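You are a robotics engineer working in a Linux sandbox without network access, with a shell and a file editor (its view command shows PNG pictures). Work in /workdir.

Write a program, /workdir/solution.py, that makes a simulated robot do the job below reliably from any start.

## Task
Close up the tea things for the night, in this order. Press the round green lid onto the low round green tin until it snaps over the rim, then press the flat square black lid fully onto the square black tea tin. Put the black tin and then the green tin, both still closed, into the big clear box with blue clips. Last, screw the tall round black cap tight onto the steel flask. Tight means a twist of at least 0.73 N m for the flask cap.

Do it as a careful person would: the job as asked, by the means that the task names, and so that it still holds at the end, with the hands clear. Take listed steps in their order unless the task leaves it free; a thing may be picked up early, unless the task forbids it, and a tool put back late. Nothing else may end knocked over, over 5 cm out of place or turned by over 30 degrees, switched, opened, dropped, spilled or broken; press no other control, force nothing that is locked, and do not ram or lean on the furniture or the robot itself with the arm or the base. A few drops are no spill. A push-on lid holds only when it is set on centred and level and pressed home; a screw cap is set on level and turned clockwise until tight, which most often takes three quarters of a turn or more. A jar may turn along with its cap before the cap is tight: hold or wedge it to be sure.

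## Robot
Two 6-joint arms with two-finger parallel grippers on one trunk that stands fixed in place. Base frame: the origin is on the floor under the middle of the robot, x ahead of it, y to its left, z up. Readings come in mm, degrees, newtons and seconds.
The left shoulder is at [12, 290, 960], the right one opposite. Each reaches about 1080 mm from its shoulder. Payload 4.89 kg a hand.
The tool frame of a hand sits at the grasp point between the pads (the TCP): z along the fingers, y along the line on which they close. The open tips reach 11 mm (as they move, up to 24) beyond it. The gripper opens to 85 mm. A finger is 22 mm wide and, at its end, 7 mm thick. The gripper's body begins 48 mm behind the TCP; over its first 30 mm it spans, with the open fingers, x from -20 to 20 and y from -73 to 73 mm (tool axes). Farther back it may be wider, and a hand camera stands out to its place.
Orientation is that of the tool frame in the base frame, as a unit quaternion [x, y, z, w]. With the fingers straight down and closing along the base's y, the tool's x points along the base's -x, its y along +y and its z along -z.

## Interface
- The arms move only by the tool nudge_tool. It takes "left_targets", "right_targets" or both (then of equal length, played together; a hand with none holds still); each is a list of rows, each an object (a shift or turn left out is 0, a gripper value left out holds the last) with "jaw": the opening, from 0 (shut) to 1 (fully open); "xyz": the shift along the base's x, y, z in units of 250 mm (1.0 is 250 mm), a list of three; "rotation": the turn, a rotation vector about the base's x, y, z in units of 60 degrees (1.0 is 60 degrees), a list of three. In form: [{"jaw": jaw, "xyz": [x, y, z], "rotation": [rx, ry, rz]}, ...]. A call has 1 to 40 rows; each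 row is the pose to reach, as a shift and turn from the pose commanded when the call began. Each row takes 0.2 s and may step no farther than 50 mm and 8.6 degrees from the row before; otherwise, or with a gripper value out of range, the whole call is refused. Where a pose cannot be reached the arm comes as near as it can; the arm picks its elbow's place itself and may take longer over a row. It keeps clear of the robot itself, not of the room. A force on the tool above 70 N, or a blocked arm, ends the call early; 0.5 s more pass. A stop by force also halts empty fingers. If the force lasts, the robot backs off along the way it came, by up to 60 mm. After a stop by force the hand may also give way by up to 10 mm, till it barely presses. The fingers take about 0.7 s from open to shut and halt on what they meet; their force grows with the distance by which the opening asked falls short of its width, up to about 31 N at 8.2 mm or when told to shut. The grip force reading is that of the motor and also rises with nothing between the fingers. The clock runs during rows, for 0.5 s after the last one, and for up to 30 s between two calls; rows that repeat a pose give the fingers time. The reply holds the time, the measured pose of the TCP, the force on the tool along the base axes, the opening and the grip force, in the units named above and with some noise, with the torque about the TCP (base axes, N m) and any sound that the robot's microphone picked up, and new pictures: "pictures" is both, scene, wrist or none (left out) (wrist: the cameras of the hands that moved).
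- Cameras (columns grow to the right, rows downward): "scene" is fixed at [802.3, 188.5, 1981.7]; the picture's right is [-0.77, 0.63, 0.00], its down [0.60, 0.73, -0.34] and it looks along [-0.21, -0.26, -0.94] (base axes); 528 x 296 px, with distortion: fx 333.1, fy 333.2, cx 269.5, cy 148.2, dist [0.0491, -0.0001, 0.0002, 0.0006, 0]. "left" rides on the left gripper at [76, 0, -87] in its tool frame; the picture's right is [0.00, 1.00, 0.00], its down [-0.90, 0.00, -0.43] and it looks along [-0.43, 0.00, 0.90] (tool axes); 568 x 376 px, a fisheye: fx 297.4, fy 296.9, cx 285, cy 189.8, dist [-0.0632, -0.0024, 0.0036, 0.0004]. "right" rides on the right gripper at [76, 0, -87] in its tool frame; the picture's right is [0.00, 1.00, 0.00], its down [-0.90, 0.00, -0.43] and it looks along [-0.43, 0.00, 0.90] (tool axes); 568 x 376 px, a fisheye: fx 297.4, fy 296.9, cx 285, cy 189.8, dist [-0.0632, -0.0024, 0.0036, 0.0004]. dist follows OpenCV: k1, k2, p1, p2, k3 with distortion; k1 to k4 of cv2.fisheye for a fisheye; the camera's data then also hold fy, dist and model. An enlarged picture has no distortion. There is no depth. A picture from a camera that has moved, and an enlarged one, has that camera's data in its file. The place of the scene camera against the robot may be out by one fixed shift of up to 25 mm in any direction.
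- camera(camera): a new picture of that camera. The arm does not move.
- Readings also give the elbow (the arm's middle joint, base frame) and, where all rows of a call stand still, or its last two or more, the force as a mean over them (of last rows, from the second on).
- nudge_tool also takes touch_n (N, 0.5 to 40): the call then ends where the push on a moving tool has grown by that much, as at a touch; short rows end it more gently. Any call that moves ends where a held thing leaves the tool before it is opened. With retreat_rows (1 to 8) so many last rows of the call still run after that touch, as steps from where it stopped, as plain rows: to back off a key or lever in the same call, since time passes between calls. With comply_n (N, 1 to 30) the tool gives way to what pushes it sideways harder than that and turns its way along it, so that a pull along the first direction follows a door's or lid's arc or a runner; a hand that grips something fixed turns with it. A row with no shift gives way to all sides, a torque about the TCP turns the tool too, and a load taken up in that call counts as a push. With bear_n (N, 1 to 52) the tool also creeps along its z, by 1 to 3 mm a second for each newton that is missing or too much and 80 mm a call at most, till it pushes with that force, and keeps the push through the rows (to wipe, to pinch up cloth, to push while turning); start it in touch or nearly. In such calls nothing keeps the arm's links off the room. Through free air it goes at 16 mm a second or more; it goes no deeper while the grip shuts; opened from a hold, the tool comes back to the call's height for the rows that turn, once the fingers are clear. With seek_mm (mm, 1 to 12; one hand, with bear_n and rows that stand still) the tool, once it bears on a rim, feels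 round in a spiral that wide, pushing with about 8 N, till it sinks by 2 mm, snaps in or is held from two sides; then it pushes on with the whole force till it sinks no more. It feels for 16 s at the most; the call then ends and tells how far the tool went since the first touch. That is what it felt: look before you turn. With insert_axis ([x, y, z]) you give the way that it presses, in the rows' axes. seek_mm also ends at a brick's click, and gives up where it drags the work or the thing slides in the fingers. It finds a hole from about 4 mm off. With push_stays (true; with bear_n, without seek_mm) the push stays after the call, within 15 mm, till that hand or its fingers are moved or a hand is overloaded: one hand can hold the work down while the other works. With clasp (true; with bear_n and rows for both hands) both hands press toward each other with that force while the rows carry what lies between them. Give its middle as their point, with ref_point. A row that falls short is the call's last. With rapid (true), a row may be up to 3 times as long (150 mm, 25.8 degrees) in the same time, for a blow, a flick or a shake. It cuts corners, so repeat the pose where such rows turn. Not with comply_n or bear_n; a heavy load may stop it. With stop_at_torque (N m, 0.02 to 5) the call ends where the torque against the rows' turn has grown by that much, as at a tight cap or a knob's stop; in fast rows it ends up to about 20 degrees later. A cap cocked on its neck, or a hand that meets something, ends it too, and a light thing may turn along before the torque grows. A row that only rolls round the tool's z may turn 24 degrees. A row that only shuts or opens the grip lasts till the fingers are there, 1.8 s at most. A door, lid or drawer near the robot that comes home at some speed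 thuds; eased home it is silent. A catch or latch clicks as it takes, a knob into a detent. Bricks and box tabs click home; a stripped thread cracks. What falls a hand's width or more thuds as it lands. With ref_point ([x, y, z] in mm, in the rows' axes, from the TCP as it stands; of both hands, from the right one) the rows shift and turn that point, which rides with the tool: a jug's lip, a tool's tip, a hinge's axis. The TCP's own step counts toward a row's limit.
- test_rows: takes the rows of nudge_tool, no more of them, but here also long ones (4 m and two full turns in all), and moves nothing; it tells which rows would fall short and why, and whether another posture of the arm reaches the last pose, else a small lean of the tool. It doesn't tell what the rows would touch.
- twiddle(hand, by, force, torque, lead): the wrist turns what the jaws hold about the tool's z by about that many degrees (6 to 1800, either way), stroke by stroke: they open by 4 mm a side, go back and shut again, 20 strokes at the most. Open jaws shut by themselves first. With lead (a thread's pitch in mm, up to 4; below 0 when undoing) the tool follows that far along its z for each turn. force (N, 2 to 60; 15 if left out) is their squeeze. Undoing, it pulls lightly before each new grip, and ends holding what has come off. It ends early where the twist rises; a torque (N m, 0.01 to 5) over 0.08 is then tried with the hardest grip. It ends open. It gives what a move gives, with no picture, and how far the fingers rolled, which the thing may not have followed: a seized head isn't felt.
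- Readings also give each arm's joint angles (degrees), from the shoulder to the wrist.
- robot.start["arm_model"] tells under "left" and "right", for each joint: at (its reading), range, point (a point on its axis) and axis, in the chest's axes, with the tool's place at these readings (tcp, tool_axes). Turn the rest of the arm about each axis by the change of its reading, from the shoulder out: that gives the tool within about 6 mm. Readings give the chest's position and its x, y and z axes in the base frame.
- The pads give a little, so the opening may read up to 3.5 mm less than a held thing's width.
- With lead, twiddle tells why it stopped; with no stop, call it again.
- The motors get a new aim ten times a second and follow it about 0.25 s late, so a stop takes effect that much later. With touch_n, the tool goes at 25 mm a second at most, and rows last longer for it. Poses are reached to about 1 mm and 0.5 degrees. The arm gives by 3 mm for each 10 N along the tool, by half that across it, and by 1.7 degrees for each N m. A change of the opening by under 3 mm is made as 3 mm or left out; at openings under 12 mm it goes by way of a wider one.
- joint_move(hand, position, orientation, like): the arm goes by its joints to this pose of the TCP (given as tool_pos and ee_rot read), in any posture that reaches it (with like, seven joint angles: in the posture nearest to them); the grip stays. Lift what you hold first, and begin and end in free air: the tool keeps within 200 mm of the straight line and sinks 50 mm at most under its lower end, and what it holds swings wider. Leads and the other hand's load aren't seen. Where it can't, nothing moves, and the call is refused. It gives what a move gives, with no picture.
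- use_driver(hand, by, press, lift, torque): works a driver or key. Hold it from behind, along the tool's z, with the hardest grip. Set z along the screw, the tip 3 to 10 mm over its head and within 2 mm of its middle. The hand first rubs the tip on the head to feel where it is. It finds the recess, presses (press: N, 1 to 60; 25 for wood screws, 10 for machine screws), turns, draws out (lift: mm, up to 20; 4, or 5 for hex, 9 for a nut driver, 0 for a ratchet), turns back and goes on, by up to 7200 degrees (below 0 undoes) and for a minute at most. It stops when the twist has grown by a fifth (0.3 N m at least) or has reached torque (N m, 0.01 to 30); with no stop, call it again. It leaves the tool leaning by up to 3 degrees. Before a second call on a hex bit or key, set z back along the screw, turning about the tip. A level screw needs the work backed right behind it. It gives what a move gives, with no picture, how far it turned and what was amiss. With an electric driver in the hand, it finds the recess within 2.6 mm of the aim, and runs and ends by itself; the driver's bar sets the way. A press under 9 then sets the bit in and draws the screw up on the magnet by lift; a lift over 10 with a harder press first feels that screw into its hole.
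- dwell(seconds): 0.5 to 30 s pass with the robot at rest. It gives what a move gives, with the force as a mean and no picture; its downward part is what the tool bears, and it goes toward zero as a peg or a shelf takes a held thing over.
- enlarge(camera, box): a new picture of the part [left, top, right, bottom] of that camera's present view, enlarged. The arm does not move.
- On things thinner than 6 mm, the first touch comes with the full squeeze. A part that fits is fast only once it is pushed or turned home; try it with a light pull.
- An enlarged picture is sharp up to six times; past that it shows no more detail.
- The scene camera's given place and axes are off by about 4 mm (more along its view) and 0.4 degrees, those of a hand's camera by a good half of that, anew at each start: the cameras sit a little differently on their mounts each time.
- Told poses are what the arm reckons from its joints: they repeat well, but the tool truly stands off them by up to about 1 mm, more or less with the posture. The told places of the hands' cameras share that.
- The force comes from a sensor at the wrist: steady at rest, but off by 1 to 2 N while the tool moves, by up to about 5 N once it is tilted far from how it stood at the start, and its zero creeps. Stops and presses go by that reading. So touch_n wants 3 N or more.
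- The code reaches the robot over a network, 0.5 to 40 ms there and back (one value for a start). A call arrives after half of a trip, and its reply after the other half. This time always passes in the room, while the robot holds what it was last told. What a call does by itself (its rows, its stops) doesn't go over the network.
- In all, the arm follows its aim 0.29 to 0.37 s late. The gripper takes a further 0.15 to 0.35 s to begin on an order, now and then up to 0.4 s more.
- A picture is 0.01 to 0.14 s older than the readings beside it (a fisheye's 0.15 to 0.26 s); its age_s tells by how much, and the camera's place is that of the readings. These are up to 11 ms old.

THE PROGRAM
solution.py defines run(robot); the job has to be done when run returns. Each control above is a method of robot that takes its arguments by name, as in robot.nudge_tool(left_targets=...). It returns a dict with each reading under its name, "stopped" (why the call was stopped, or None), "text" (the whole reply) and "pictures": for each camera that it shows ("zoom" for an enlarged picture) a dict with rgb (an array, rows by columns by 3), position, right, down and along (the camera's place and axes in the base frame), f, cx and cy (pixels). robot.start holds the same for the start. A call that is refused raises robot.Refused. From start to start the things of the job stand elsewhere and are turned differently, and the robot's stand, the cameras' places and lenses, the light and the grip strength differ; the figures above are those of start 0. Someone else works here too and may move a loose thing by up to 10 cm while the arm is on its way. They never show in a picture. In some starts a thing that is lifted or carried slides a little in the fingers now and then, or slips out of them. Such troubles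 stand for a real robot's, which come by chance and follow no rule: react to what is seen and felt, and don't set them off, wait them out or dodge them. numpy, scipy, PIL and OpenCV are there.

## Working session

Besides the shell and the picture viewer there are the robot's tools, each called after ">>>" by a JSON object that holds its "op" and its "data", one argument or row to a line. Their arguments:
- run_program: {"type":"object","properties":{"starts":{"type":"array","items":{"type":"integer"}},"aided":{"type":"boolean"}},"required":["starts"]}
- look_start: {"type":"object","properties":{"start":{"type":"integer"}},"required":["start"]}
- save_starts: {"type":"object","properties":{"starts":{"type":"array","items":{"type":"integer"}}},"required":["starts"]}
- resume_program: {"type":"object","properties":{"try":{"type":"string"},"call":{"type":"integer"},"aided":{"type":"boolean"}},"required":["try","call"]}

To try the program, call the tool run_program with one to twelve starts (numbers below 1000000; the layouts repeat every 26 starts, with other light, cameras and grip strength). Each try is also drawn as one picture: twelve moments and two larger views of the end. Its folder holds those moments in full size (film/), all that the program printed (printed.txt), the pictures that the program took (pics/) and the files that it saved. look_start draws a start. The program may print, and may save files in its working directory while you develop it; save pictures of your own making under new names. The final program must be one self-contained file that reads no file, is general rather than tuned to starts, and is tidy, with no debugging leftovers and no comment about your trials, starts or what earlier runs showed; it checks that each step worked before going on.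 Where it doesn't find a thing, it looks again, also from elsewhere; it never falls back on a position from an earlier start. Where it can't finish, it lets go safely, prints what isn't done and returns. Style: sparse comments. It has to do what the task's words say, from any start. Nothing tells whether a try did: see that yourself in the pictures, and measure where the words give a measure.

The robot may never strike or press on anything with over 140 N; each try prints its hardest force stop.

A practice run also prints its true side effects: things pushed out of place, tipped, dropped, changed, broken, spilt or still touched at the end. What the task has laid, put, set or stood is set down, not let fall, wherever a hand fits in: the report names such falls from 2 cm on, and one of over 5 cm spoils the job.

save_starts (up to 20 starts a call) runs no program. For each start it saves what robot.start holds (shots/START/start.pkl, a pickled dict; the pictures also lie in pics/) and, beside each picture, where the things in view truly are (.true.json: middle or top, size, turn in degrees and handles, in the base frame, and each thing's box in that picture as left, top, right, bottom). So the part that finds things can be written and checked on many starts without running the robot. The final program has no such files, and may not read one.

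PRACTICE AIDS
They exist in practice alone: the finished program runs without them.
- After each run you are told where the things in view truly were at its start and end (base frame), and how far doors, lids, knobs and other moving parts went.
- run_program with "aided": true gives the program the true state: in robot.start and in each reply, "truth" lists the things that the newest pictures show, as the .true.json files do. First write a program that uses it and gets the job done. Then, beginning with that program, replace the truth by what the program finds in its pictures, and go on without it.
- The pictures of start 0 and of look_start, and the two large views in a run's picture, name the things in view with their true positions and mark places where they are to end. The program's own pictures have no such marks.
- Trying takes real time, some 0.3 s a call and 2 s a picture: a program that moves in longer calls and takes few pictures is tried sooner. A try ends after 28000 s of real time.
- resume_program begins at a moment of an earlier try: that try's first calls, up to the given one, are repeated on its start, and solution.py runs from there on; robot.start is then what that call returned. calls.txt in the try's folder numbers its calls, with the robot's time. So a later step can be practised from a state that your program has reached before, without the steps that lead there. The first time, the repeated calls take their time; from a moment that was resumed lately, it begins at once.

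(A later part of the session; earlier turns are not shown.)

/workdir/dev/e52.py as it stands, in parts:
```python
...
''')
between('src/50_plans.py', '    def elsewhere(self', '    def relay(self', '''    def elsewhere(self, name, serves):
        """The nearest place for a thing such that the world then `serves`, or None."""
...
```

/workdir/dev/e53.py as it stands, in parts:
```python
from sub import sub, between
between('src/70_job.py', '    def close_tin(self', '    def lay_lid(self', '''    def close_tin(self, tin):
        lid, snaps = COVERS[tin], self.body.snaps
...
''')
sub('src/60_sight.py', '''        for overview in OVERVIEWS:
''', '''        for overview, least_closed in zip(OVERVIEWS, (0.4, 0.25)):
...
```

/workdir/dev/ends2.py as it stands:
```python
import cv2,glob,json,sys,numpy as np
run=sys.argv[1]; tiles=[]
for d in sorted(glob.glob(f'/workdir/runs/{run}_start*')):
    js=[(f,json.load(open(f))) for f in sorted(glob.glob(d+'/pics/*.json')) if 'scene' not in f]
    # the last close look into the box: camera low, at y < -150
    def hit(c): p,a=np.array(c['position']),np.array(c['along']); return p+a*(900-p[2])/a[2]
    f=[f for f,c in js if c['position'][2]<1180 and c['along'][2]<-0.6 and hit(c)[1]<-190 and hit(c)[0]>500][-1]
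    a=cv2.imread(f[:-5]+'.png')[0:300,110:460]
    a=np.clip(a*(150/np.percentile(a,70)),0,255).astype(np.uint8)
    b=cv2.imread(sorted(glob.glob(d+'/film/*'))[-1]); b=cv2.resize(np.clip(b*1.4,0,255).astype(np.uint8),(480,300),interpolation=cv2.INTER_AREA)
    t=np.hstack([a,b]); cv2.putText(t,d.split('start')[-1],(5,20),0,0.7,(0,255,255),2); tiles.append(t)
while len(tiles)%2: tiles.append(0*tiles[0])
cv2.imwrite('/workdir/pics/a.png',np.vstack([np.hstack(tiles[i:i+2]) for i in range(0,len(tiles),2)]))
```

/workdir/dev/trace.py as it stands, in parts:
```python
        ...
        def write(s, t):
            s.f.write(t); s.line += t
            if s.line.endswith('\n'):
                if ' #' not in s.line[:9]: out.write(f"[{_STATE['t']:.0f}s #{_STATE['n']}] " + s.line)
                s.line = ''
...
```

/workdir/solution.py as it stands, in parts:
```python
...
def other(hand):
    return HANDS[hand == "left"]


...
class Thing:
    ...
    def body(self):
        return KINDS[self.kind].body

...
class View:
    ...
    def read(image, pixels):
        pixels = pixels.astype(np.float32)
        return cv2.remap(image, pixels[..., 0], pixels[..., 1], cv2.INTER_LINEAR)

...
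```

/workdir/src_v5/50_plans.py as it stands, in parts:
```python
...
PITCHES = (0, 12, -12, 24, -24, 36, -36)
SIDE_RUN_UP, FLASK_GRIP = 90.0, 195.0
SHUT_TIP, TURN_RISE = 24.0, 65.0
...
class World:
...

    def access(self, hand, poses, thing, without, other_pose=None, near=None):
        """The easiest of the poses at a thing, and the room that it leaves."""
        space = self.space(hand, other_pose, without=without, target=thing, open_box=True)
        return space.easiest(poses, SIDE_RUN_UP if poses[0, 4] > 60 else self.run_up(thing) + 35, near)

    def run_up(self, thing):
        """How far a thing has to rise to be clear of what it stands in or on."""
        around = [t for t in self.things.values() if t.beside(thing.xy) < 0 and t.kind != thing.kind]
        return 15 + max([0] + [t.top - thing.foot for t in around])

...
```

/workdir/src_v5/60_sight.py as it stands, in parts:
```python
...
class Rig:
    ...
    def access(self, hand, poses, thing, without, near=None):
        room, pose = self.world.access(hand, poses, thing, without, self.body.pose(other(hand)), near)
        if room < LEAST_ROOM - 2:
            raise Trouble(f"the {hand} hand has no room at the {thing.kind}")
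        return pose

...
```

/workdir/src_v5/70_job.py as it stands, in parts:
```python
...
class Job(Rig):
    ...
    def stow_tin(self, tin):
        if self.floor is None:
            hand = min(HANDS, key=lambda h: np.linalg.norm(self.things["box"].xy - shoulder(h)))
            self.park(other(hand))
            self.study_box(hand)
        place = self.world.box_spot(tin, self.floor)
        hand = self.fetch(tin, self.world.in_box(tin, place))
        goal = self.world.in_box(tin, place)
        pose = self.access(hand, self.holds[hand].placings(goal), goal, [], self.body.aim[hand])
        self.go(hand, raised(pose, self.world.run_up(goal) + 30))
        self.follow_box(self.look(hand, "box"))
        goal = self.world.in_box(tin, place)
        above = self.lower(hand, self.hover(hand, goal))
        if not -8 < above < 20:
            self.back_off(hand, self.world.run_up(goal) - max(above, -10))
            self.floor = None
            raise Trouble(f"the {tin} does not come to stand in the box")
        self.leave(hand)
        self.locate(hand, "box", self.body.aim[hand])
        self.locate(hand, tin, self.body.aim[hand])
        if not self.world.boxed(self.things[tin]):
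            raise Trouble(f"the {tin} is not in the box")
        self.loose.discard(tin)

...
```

```bash
cd /workdir && cat dev/sub.py && python - <<'E'
import re
def sub(path, old, new):
    t=open(path).read(); assert t.count(old)==1,(path,old,t.count(old)); open(path,'w').write(t.replace(old,new))
sub('src/50_plans.py','''    def access(self, hand, poses, thing, without, other_pose=None, near=None):
        """The easiest of the poses at a thing, and the room that it leaves."""''','''    def access(self, hand, poses, thing, without, other_pose=None, near=None, headroom=HEADROOM + 10):
        """The easiest of the poses at a thing, and the room that it leaves."""''')
sub('src/50_plans.py','self.run_up(thing) + 35, near)','self.run_up(thing) + headroom, near)')
sub('src/50_plans.py','SIDE_RUN_UP, FLASK_GRIP = 90.0, 195.0','SIDE_RUN_UP, HEADROOM, FLASK_GRIP = 90.0, 25.0, 195.0')
sub('src/60_sight.py','''        room, pose = self.world.access(hand, poses, thing, without, self.body.pose(other(hand)), near)
''','''        """The easiest of the poses. A little less room and reach will do than a plan asks for."""
        room, pose = self.world.access(hand, poses, thing, without, self.body.pose(other(hand)), near, HEADROOM)
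''')
sub('src/70_job.py','self.world.run_up(goal) + 30))','self.world.run_up(goal) + HEADROOM))')
E
diff -r src src_v5; ./build.sh; awk 'length>120' solution.py | wc -l; grep -n "self.access(" src/70_job.py src/60_sight.py | cut -c1-150; cd dev && (time OMP_NUM_THREADS=1 python mock.py 0 26 2>&1 | tail -30 | cut -c1-170)
```

```text
def sub(path, old, new, count=1):
    path='/workdir/'+path
    s=open(path).read(); assert old in s,(path,old); open(path,'w').write(s.replace(old,new,count))
def between(path, a, b, new):
    path='/workdir/'+path
    s=open(path).read(); i=s.index(a); j=s.index(b,i) if b else len(s); open(path,'w').write(s[:i]+new+s[j:])
diff -r src/50_plans.py src_v5/50_plans.py
7c7
< SIDE_RUN_UP, HEADROOM, FLASK_GRIP = 90.0, 25.0, 195.0
---
> SIDE_RUN_UP, FLASK_GRIP = 90.0, 195.0
112c112
<     def access(self, hand, poses, thing, without, other_pose=None, near=None, headroom=HEADROOM + 10):
---
>     def access(self, hand, poses, thing, without, other_pose=None, near=None):
115c115
<         return space.easiest(poses, SIDE_RUN_UP if poses[0, 4] > 60 else self.run_up(thing) + headroom, near)
---
>         return space.easiest(poses, SIDE_RUN_UP if poses[0, 4] > 60 else self.run_up(thing) + 35, near)
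diff -r src/60_sight.py src_v5/60_sight.py
23,24c23
<         """The easiest of the poses. A little less room and reach will do than a plan asks for."""
<         room, pose = self.world.access(hand, poses, thing, without, self.body.pose(other(hand)), near, HEADROOM)
---
>         room, pose = self.world.access(hand, poses, thing, without, self.body.pose(other(hand)), near)
diff -r src/70_job.py src_v5/70_job.py
254c254
<         self.go(hand, raised(pose, self.world.run_up(goal) + HEADROOM))
---
>         self.go(hand, raised(pose, self.world.run_up(goal) + 30))
0
src/70_job.py:58:            grip = self.access(hand, grips(self.things[name], pitch), self.things[name], under, near)
src/70_job.py:61:            grip = self.access(hand, grips(thing, pitch), thing, under, self.body.aim[hand])
src/70_job.py:76:        pose = self.access(hand, hold.placings(goal), goal, [onto], self.body.aim[hand] if near is None else near)
src/70_job.py:79:        pose = self.access(hand, hold.placings(goal), goal, [onto], pose)
src/70_job.py:134:        self.locate(hand, vessel, raised(self.access(hand, hold.placings(goal), goal, [vessel], near), 90))
src/70_job.py:253:        pose = self.access(hand, self.holds[hand].placings(goal), goal, [], self.body.aim[hand])
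src/70_job.py:275:            grip = self.access(hand, side_grips(flask), flask, ["flask"])
src/70_job.py:278:            grip = self.access(hand, side_grips(flask), flask, ["flask"])
src/70_job.py:423:            return self.access(hand, self.world.grip_near(hand, home, spin)[None], home, ["flask"])
0 ok  greenlid:l0 blacklid:l0 blacktin:r24 greentin:r0 flask:l288 cap:r0 flask:l288 22.5m 7s 
1 ok  greenlid:l0 blacklid:l0 blacktin:l24 greentin:r0 flask:l223 cap:r0 flask:l223 23.7m 6s 
2 ok  greenlid:l0 blacklid:l0 blacktin:l24 greentin:r0 flask:l377 cap:r0 flask:l377 23.9m 4s 
3 ok  greenlid:l0 blacklid:l0 blacktin:l24 greentin:r0 flask:l374 cap:r0 flask:l374 24.4m 8s 
4 ok  greenlid:l0 blacklid:l0 blacktin:l0 greentin:r0 flask:l349 cap:r0 flask:l349 23.9m 7s 
5 ok  greenlid:l0 blacklid:l0 blacktin:r0 greentin:r0 flask:l335 cap:r0 flask:l335 21.8m 6s 
6 ok  greenlid:l0 blacklid:l0 blacktin:l36 greentin:r0 flask:l307 cap:r0 flask:l307 24.0m 8s 
7 ok  greenlid:l0 blacklid:l0 blacktin:r12 greentin:r0 cap:l0 flask:r180 cap:l0 flask:r180 24.5m 9s 
8 ok  greenlid:l0 blacklid:l24 blacktin:l24 blacktin:r0 greentin:r24 flask:l286 cap:r0 flask:l286 27.9m 15s 
9 ok  greenlid:l0 blacklid:l0 blacktin:l0 greentin:r0 flask:l290 cap:r0 flask:l290 23.4m 7s 
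10 ok  greenlid:l0 blacklid:l0 blacktin:l0 greentin:r0 flask:l342 cap:r0 flask:l342 23.3m 7s 
11 ok  greenlid:l0 blacklid:l0 blacktin:l24 greentin:r0 flask:l286 cap:r0 flask:l286 24.5m 10s 
12 ok  greenlid:l0 blacklid:l0 blacktin:l12 greentin:r-12 flask:l138 cap:r0 flask:l138 23.3m 8s 
13 ok  greenlid:l0 blacklid:l0 blacktin:l12 greentin:r-24 flask:l177 cap:r0 flask:l177 24.3m 8s 
14 ok  greenlid:l0 blacklid:l0 blacktin:l12 greentin:r0 flask:l138 cap:r0 flask:l138 22.8m 9s 
15 ok  greenlid:r0 blacklid:l0 blacktin:l24 greentin:r0 flask:l319 cap:r0 flask:l319 24.5m 7s 
16 ok  greenlid:l0 blacklid:l0 blacktin:l36 greentin:r0 flask:l406 cap:r0 flask:l406 26.1m 5s 
17 ok  greenlid:l0 blacklid:l0 blacktin:l12 greentin:r0 flask:l137 cap:r0 flask:l137 23.4m 6s 
18 ok  greenlid:l0 blacklid:l0 blacktin:l0 blacktin:r36 greentin:r-12 cap:l-36 flask:r41 cap:l0 flask:r41 32.5m 11s 
19 ok  greenlid:l0 blacklid:l0 blacktin:r0 greentin:r0 flask:l326 cap:r0 flask:l326 21.8m 6s 
20 ok  greenlid:l0 blacklid:l0 blacktin:l24 greentin:r0 flask:l372 cap:r0 flask:l372 24.2m 4s 
21 ok  greenlid:l0 blacklid:l0 blacktin:l24 greentin:r0 flask:l322 cap:r0 flask:l322 24.0m 8s 
22 ok  greenlid:l0 blacklid:l0 blacktin:r24 greentin:r0 flask:l371 cap:r0 flask:l371 22.3m 5s 
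23 ok  greenlid:l0 blacklid:l0 blacktin:l12 greentin:r-12 flask:l399 cap:r0 flask:l399 25.0m 5s 
24 ok  greenlid:l0 blacklid:l0 blacktin:l12 greentin:r-12 flask:l187 cap:r0 flask:l187 23.4m 6s 
25 ok  greenlid:l0 blacklid:l0 blacktin:l12 greentin:r0 flask:l308 cap:r0 flask:l308 23.9m 8s 
real	1m41.351s
user	3m10.307s
sys	0m2.495s
```

```bash
cd /workdir && cp -r src src_v6 && md5sum solution.py
```

```text
616ae95b37310b551b8a08c9dcd59bbb  solution.py
```

>>> {"op": "run_program", "data": {
  "starts": [195,206,184,185,186,187,188,189,190,191,192,193]
}}

```text
start 195: the program ran to its end; ended at 488 s after 240 calls; force stops 0; side effects: none; picture: runs/048_start195/film.png
truly, at the start (base frame, mm): matcha tin middle [494.0, 424.0, 872.0], turned -113.0 degrees; tea tin middle [811.0, 297.0, 906.0], turned -73.0 degrees; clip box middle [746.0, -250.0, 900.0], turned -90.0 degrees; steel flask middle [743.0, 185.0, 990.0], turned 64.0 degrees
truly, at the end (base frame, mm): matcha tin middle [753.0, -275.0, 883.0], turned -22.0 degrees; tea tin middle [661.0, -206.0, 910.0], turned -90.0 degrees; clip box middle [746.0, -250.0, 900.0], turned -90.0 degrees; steel flask middle [743.0, 184.0, 990.0], turned 67.0 degrees
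truly, parts that move: left box clip turns from 0 (shut) to 198 (open) degrees: 196.7 at the start, 196.7 to 196.7 on the way, 196.7 at the end; right box clip turns from 0 (shut) to 198 (open) degrees: 196.7 at the start, 196.7 to 196.7 on the way, 196.7 at the end; middle bench drawer slides from 0 (shut) to 340 (open) mm: 0 at the start, 0 to 0 on the way, 0 at the end; left bench drawer slides from 0 (shut) to 340 (open) mm: 0 at the start, 0 to 0 on the way, 0 at the end
Done.

start 206: the program ran to its end; ended at 483 s after 241 calls; force stops 0; side effects: none; picture: runs/048_start206/film.png
truly, at the start (base frame, mm): matcha tin middle [648.0, 255.0, 872.0], turned -57.0 degrees; tea tin middle [834.0, 355.0, 906.0], turned 68.0 degrees; clip box middle [746.0, -250.0, 900.0], turned -90.0 degrees; steel flask middle [780.0, 141.0, 990.0], turned -20.0 degrees
truly, at the end (base frame, mm): matcha tin middle [758.0, -275.0, 883.0], turned -58.0 degrees; tea tin middle [663.0, -203.0, 910.0], turned 1.0 degrees; clip box middle [746.0, -250.0, 900.0], turned -90.0 degrees; steel flask middle [780.0, 143.0, 990.0], turned -23.0 degrees
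truly, parts that move: left box clip turns from 0 (shut) to 198 (open) degrees: 196.7 at the start, 196.7 to 196.7 on the way, 196.7 at the end; right box clip turns from 0 (shut) to 198 (open) degrees: 196.7 at the start, 196.7 to 196.7 on the way, 196.7 at the end
Done.

start 184: the program ran to its end; ended at 576 s after 296 calls; force stops 0; side effects: none; picture: runs/048_start184/film.png
truly, at the start (base frame, mm): matcha tin middle [588.0, 125.0, 872.0], turned 170.0 degrees; tea tin middle [734.0, 266.0, 906.0], turned 30.0 degrees; clip box middle [746.0, -300.0, 900.0], turned -90.0 degrees; steel flask middle [992.0, 124.0, 990.0], turned 136.0 degrees
truly, at the end (base frame, mm): matcha tin middle [760.0, -323.0, 883.0], turned 65.0 degrees; tea tin middle [660.0, -256.0, 910.0], turned -90.0 degrees; clip box middle [746.0, -300.0, 900.0], turned -90.0 degrees; steel flask middle [995.0, 123.0, 990.0], turned 134.0 degrees
truly, parts that move: left box clip turns from 0 (shut) to 198 (open) degrees: 196.7 at the start, 196.7 to 196.7 on the way, 196.7 at the end; right box clip turns from 0 (shut) to 198 (open) degrees: 196.7 at the start, 196.7 to 196.7 on the way, 196.7 at the end
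Done.

start 185: the program ran to its end; ended at 567 s after 300 calls; force stops 0; side effects: none; picture: runs/048_start185/film.png
truly, at the start (base frame, mm): matcha tin middle [497.0, 200.0, 872.0], turned -100.0 degrees; tea tin middle [731.0, 336.0, 906.0], turned -26.0 degrees; clip box middle [746.0, -300.0, 900.0], turned -90.0 degrees; steel flask middle [994.0, 52.0, 990.0], turned -5.0 degrees
truly, at the end (base frame, mm): matcha tin middle [761.0, -326.0, 883.0], turned 141.0 degrees; tea tin middle [659.0, -254.0, 910.0], turned -89.0 degrees; clip box middle [746.0, -300.0, 900.0], turned -90.0 degrees; steel flask middle [996.0, 50.0, 990.0], turned -4.0 degrees
truly, parts that move: left box clip turns from 0 (shut) to 198 (open) degrees: 196.7 at the start, 196.7 to 196.7 on the way, 196.7 at the end; right box clip turns from 0 (shut) to 198 (open) degrees: 196.7 at the start, 196.7 to 196.7 on the way, 196.7 at the end; middle bench drawer slides from 0 (shut) to 340 (open) mm: 0 at the start, 0 to 0 on the way, 0 at the end; left bench drawer slides from 0 (shut) to 340 (open) mm: 0 at the start, 0 to 0 on the way, 0 at the end
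Done.

start 186: the program ran to its end; ended at 525 s after 261 calls; force stops 0; side effects: none; picture: runs/048_start186/film.png
truly, at the start (base frame, mm): matcha tin middle [568.0, 69.0, 872.0], turned 169.0 degrees; tea tin middle [785.0, 203.0, 906.0], turned 172.0 degrees; clip box middle [596.0, -300.0, 900.0], turned -90.0 degrees; steel flask middle [916.0, -68.0, 990.0], turned 98.0 degrees; left box clip middle [600.0, -186.0, 922.0], turned to 196.7 degrees (shut 0.0, open 198.0); flask cap middle [550.0, -70.0, 873.0], turned -90.0 degrees; matcha tin lid middle [400.0, 10.0, 856.0], turned -90.0 degrees; lid middle [450.0, 320.0, 859.0], turned -90.0 degrees; china spoon middle [528.0, -336.0, 859.0], turned 178.0 degrees; right box clip middle [600.0, -413.0, 922.0], turned to 196.7 degrees (shut 0.0, open 198.0); paper-wrapped straw middle [622.0, -299.0, 857.0], turned 0.0 degrees; black straw middle [647.0, -302.0, 864.0], turned -52.0 degrees; black straw middle [633.0, -313.0, 857.0], turned 2.0 degrees
truly, at the end (base frame, mm): matcha tin middle [603.0, -324.0, 883.0], turned -116.0 degrees; tea tin middle [511.0, -254.0, 910.0], turned 90.0 degrees; clip box middle [596.0, -300.0, 900.0], turned -90.0 degrees; steel flask middle [917.0, -68.0, 990.0], turned 97.0 degrees; whisk tube lid middle [450.0, 850.0, 949.0], turned -90.0 degrees
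truly, parts that move: left box clip turns from 0 (shut) to 198 (open) degrees: 196.7 at the start, 196.7 to 196.7 on the way, 196.7 at the end; right box clip turns from 0 (shut) to 198 (open) degrees: 196.7 at the start, 196.7 to 196.7 on the way, 196.7 at the end; middle bench drawer slides from 0 (shut) to 340 (open) mm: 0 at the start, 0 to 0 on the way, 0 at the end
Done.

start 187: the program ran to its end; ended at 517 s after 269 calls; force stops 0; side effects: none; picture: runs/048_start187/film.png
truly, at the start (base frame, mm): matcha tin middle [608.0, 137.0, 872.0], turned -92.0 degrees; tea tin middle [603.0, -2.0, 906.0], turned 57.0 degrees; clip box middle [646.0, -350.0, 900.0], turned -90.0 degrees; steel flask middle [982.0, -71.0, 990.0], turned 55.0 degrees; left box clip middle [650.0, -237.0, 922.0], turned to 196.7 degrees (shut 0.0, open 198.0); flask cap middle [600.0, -120.0, 873.0], turned -90.0 degrees; matcha tin lid middle [450.0, -40.0, 856.0], turned -90.0 degrees
truly, at the end (base frame, mm): matcha tin middle [653.0, -374.0, 883.0], turned -17.0 degrees; tea tin middle [561.0, -306.0, 910.0], turned 90.0 degrees; clip box middle [646.0, -350.0, 900.0], turned -90.0 degrees; steel flask middle [983.0, -73.0, 990.0], turned 53.0 degrees; whisk tube lid middle [500.0, 800.0, 949.0], turned -90.0 degrees
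truly, parts that move: left box clip turns from 0 (shut) to 198 (open) degrees: 196.7 at the start, 196.7 to 196.7 on the way, 196.7 at the end; right box clip turns from 0 (shut) to 198 (open) degrees: 196.7 at the start, 196.7 to 196.7 on the way, 196.7 at the end
Done.

start 188: the program ran to its end; ended at 521 s after 263 calls; force stops 0; side effects: none; picture: runs/048_start188/film.png
truly, at the start (base frame, mm): matcha tin middle [504.0, 119.0, 872.0], turned -180.0 degrees; tea tin middle [770.0, 270.0, 906.0], turned 170.0 degrees; clip box middle [796.0, -300.0, 900.0], turned -90.0 degrees; steel flask middle [898.0, 214.0, 990.0], turned 10.0 degrees; lid middle [650.0, 320.0, 859.0], turned -90.0 degrees
truly, at the end (base frame, mm): matcha tin middle [803.0, -323.0, 883.0], turned -120.0 degrees; tea tin middle [711.0, -256.0, 910.0], turned 90.0 degrees; clip box middle [796.0, -300.0, 900.0], turned -90.0 degrees; steel flask middle [905.0, 212.0, 990.0], turned 7.0 degrees
truly, parts that move: left box clip turns from 0 (shut) to 198 (open) degrees: 196.7 at the start, 196.7 to 196.7 on the way, 196.7 at the end; right box clip turns from 0 (shut) to 198 (open) degrees: 196.7 at the start, 196.7 to 196.7 on the way, 196.7 at the end; middle bench drawer slides from 0 (shut) to 340 (open) mm: 0 at the start, 0 to 0 on the way, 0 at the end; left bench drawer slides from 0 (shut) to 340 (open) mm: 0 at the start, 0 to 0 on the way, 0 at the end
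Done.

start 189: the program ran to its end; ended at 531 s after 256 calls; force stops 0; side effects: none; picture: runs/048_start189/film.png
truly, at the start (base frame, mm): matcha tin middle [644.0, 205.0, 872.0], turned -116.0 degrees; tea tin middle [777.0, 102.0, 906.0], turned -28.0 degrees; clip box middle [846.0, -250.0, 900.0], turned -90.0 degrees; steel flask middle [917.0, 88.0, 990.0], turned 60.0 degrees; lid middle [700.0, 370.0, 859.0], turned -90.0 degrees
truly, at the end (base frame, mm): matcha tin middle [858.0, -274.0, 883.0], turned -25.0 degrees; tea tin middle [761.0, -204.0, 910.0], turned 0.0 degrees; clip box middle [846.0, -250.0, 900.0], turned -90.0 degrees; steel flask middle [918.0, 87.0, 990.0], turned 60.0 degrees
truly, parts that move: left box clip turns from 0 (shut) to 198 (open) degrees: 196.7 at the start, 196.7 to 196.7 on the way, 196.7 at the end; right box clip turns from 0 (shut) to 198 (open) degrees: 196.7 at the start, 196.7 to 196.7 on the way, 196.7 at the end
Done.

start 190: the program ran to its end; ended at 589 s after 291 calls; force stops 0; side effects: none; picture: runs/048_start190/film.png
truly, at the start (base frame, mm): matcha tin middle [837.0, 194.0, 872.0], turned 107.0 degrees; tea tin middle [944.0, 92.0, 906.0], turned -71.0 degrees; clip box middle [796.0, -350.0, 900.0], turned -90.0 degrees; steel flask middle [928.0, -121.0, 990.0], turned -121.0 degrees; matcha tin lid middle [600.0, -40.0, 856.0], turned -90.0 degrees
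truly, at the end (base frame, mm): matcha tin middle [807.0, -375.0, 883.0], turned -74.0 degrees; tea tin middle [711.0, -304.0, 910.0], turned 1.0 degrees; clip box middle [796.0, -350.0, 900.0], turned -90.0 degrees; steel flask middle [930.0, -122.0, 990.0], turned -121.0 degrees
truly, parts that move: left box clip turns from 0 (shut) to 198 (open) degrees: 196.7 at the start, 196.7 to 196.7 on the way, 196.7 at the end; middle bench drawer slides from 0 (shut) to 340 (open) mm: 0 at the start, 0 to 0 on the way, 0 at the end; left bench drawer slides from 0 (shut) to 340 (open) mm: 0 at the start, 0 to 0 on the way, 0 at the end; right box clip turns from 0 (shut) to 198 (open) degrees: 196.7 at the start, 196.7 to 196.7 on the way, 196.7 at the end
Done.

start 191: the program ran to its end; ended at 534 s after 272 calls; force stops 0; side effects: none; picture: runs/048_start191/film.png
truly, at the start (base frame, mm): matcha tin middle [590.0, 214.0, 872.0], turned 123.0 degrees; tea tin middle [857.0, 186.0, 906.0], turned -143.0 degrees; clip box middle [596.0, -300.0, 900.0], turned -90.0 degrees; steel flask middle [885.0, 27.0, 990.0], turned -24.0 degrees
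truly, at the end (base frame, mm): matcha tin middle [608.0, -324.0, 883.0], turned -177.0 degrees; tea tin middle [512.0, -255.0, 910.0], turned -90.0 degrees; clip box middle [596.0, -300.0, 900.0], turned -90.0 degrees; steel flask middle [882.0, 27.0, 990.0], turned -23.0 degrees
truly, parts that move: left box clip turns from 0 (shut) to 198 (open) degrees: 196.7 at the start, 196.7 to 196.7 on the way, 196.7 at the end; right box clip turns from 0 (shut) to 198 (open) degrees: 196.7 at the start, 196.7 to 196.7 on the way, 196.7 at the end
Done.

start 192: the program ran to its end; ended at 526 s after 267 calls; force stops 0; side effects: none; picture: runs/048_start192/film.png
truly, at the start (base frame, mm): matcha tin middle [574.0, 307.0, 872.0], turned 0.0 degrees; tea tin middle [603.0, 217.0, 906.0], turned 6.0 degrees; clip box middle [596.0, -300.0, 900.0], turned -90.0 degrees; steel flask middle [935.0, 11.0, 990.0], turned 47.0 degrees; lid middle [450.0, 320.0, 859.0], turned -90.0 degrees; left box clip middle [600.0, -187.0, 922.0], turned to 196.7 degrees (shut 0.0, open 198.0); matcha tin lid middle [400.0, 10.0, 856.0], turned -90.0 degrees; flask cap middle [550.0, -70.0, 873.0], turned -90.0 degrees
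truly, at the end (base frame, mm): matcha tin middle [608.0, -323.0, 883.0], turned -15.0 degrees; tea tin middle [513.0, -255.0, 910.0], turned 90.0 degrees; clip box middle [596.0, -300.0, 900.0], turned -90.0 degrees; steel flask middle [935.0, 11.0, 990.0], turned 46.0 degrees
truly, parts that move: left box clip turns from 0 (shut) to 198 (open) degrees: 196.7 at the start, 196.7 to 196.7 on the way, 196.7 at the end; right box clip turns from 0 (shut) to 198 (open) degrees: 196.7 at the start, 196.7 to 196.7 on the way, 196.7 at the end
Done.

start 193: the program ran to its end; ended at 524 s after 267 calls; force stops 0; side effects: none; picture: runs/048_start193/film.png
truly, at the start (base frame, mm): matcha tin middle [505.0, 297.0, 872.0], turned -8.0 degrees; tea tin middle [881.0, 481.0, 906.0], turned 44.0 degrees; clip box middle [796.0, -250.0, 900.0], turned -90.0 degrees; steel flask middle [873.0, 194.0, 990.0], turned -42.0 degrees
truly, at the end (base frame, mm): matcha tin middle [805.0, -273.0, 883.0], turned 52.0 degrees; tea tin middle [712.0, -205.0, 910.0], turned -89.0 degrees; clip box middle [796.0, -250.0, 900.0], turned -90.0 degrees; steel flask middle [873.0, 194.0, 990.0], turned -42.0 degrees
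truly, parts that move: left box clip turns from 0 (shut) to 198 (open) degrees: 196.7 at the start, 196.7 to 196.7 on the way, 196.7 at the end; right box clip turns from 0 (shut) to 198 (open) degrees: 196.7 at the start, 196.7 to 196.7 on the way, 196.7 at the end; middle bench drawer slides from 0 (shut) to 340 (open) mm: 0 at the start, 0 to 0 on the way, 0 at the end; left bench drawer slides from 0 (shut) to 340 (open) mm: 0 at the start, 0 to 0 on the way, 0 at the end
Done.
```

```bash
cd /workdir && rm -f pics/a.png && python dev/ends2.py 048 && cp pics/a.png pics/ends048.png
```

```text
(no output)
```

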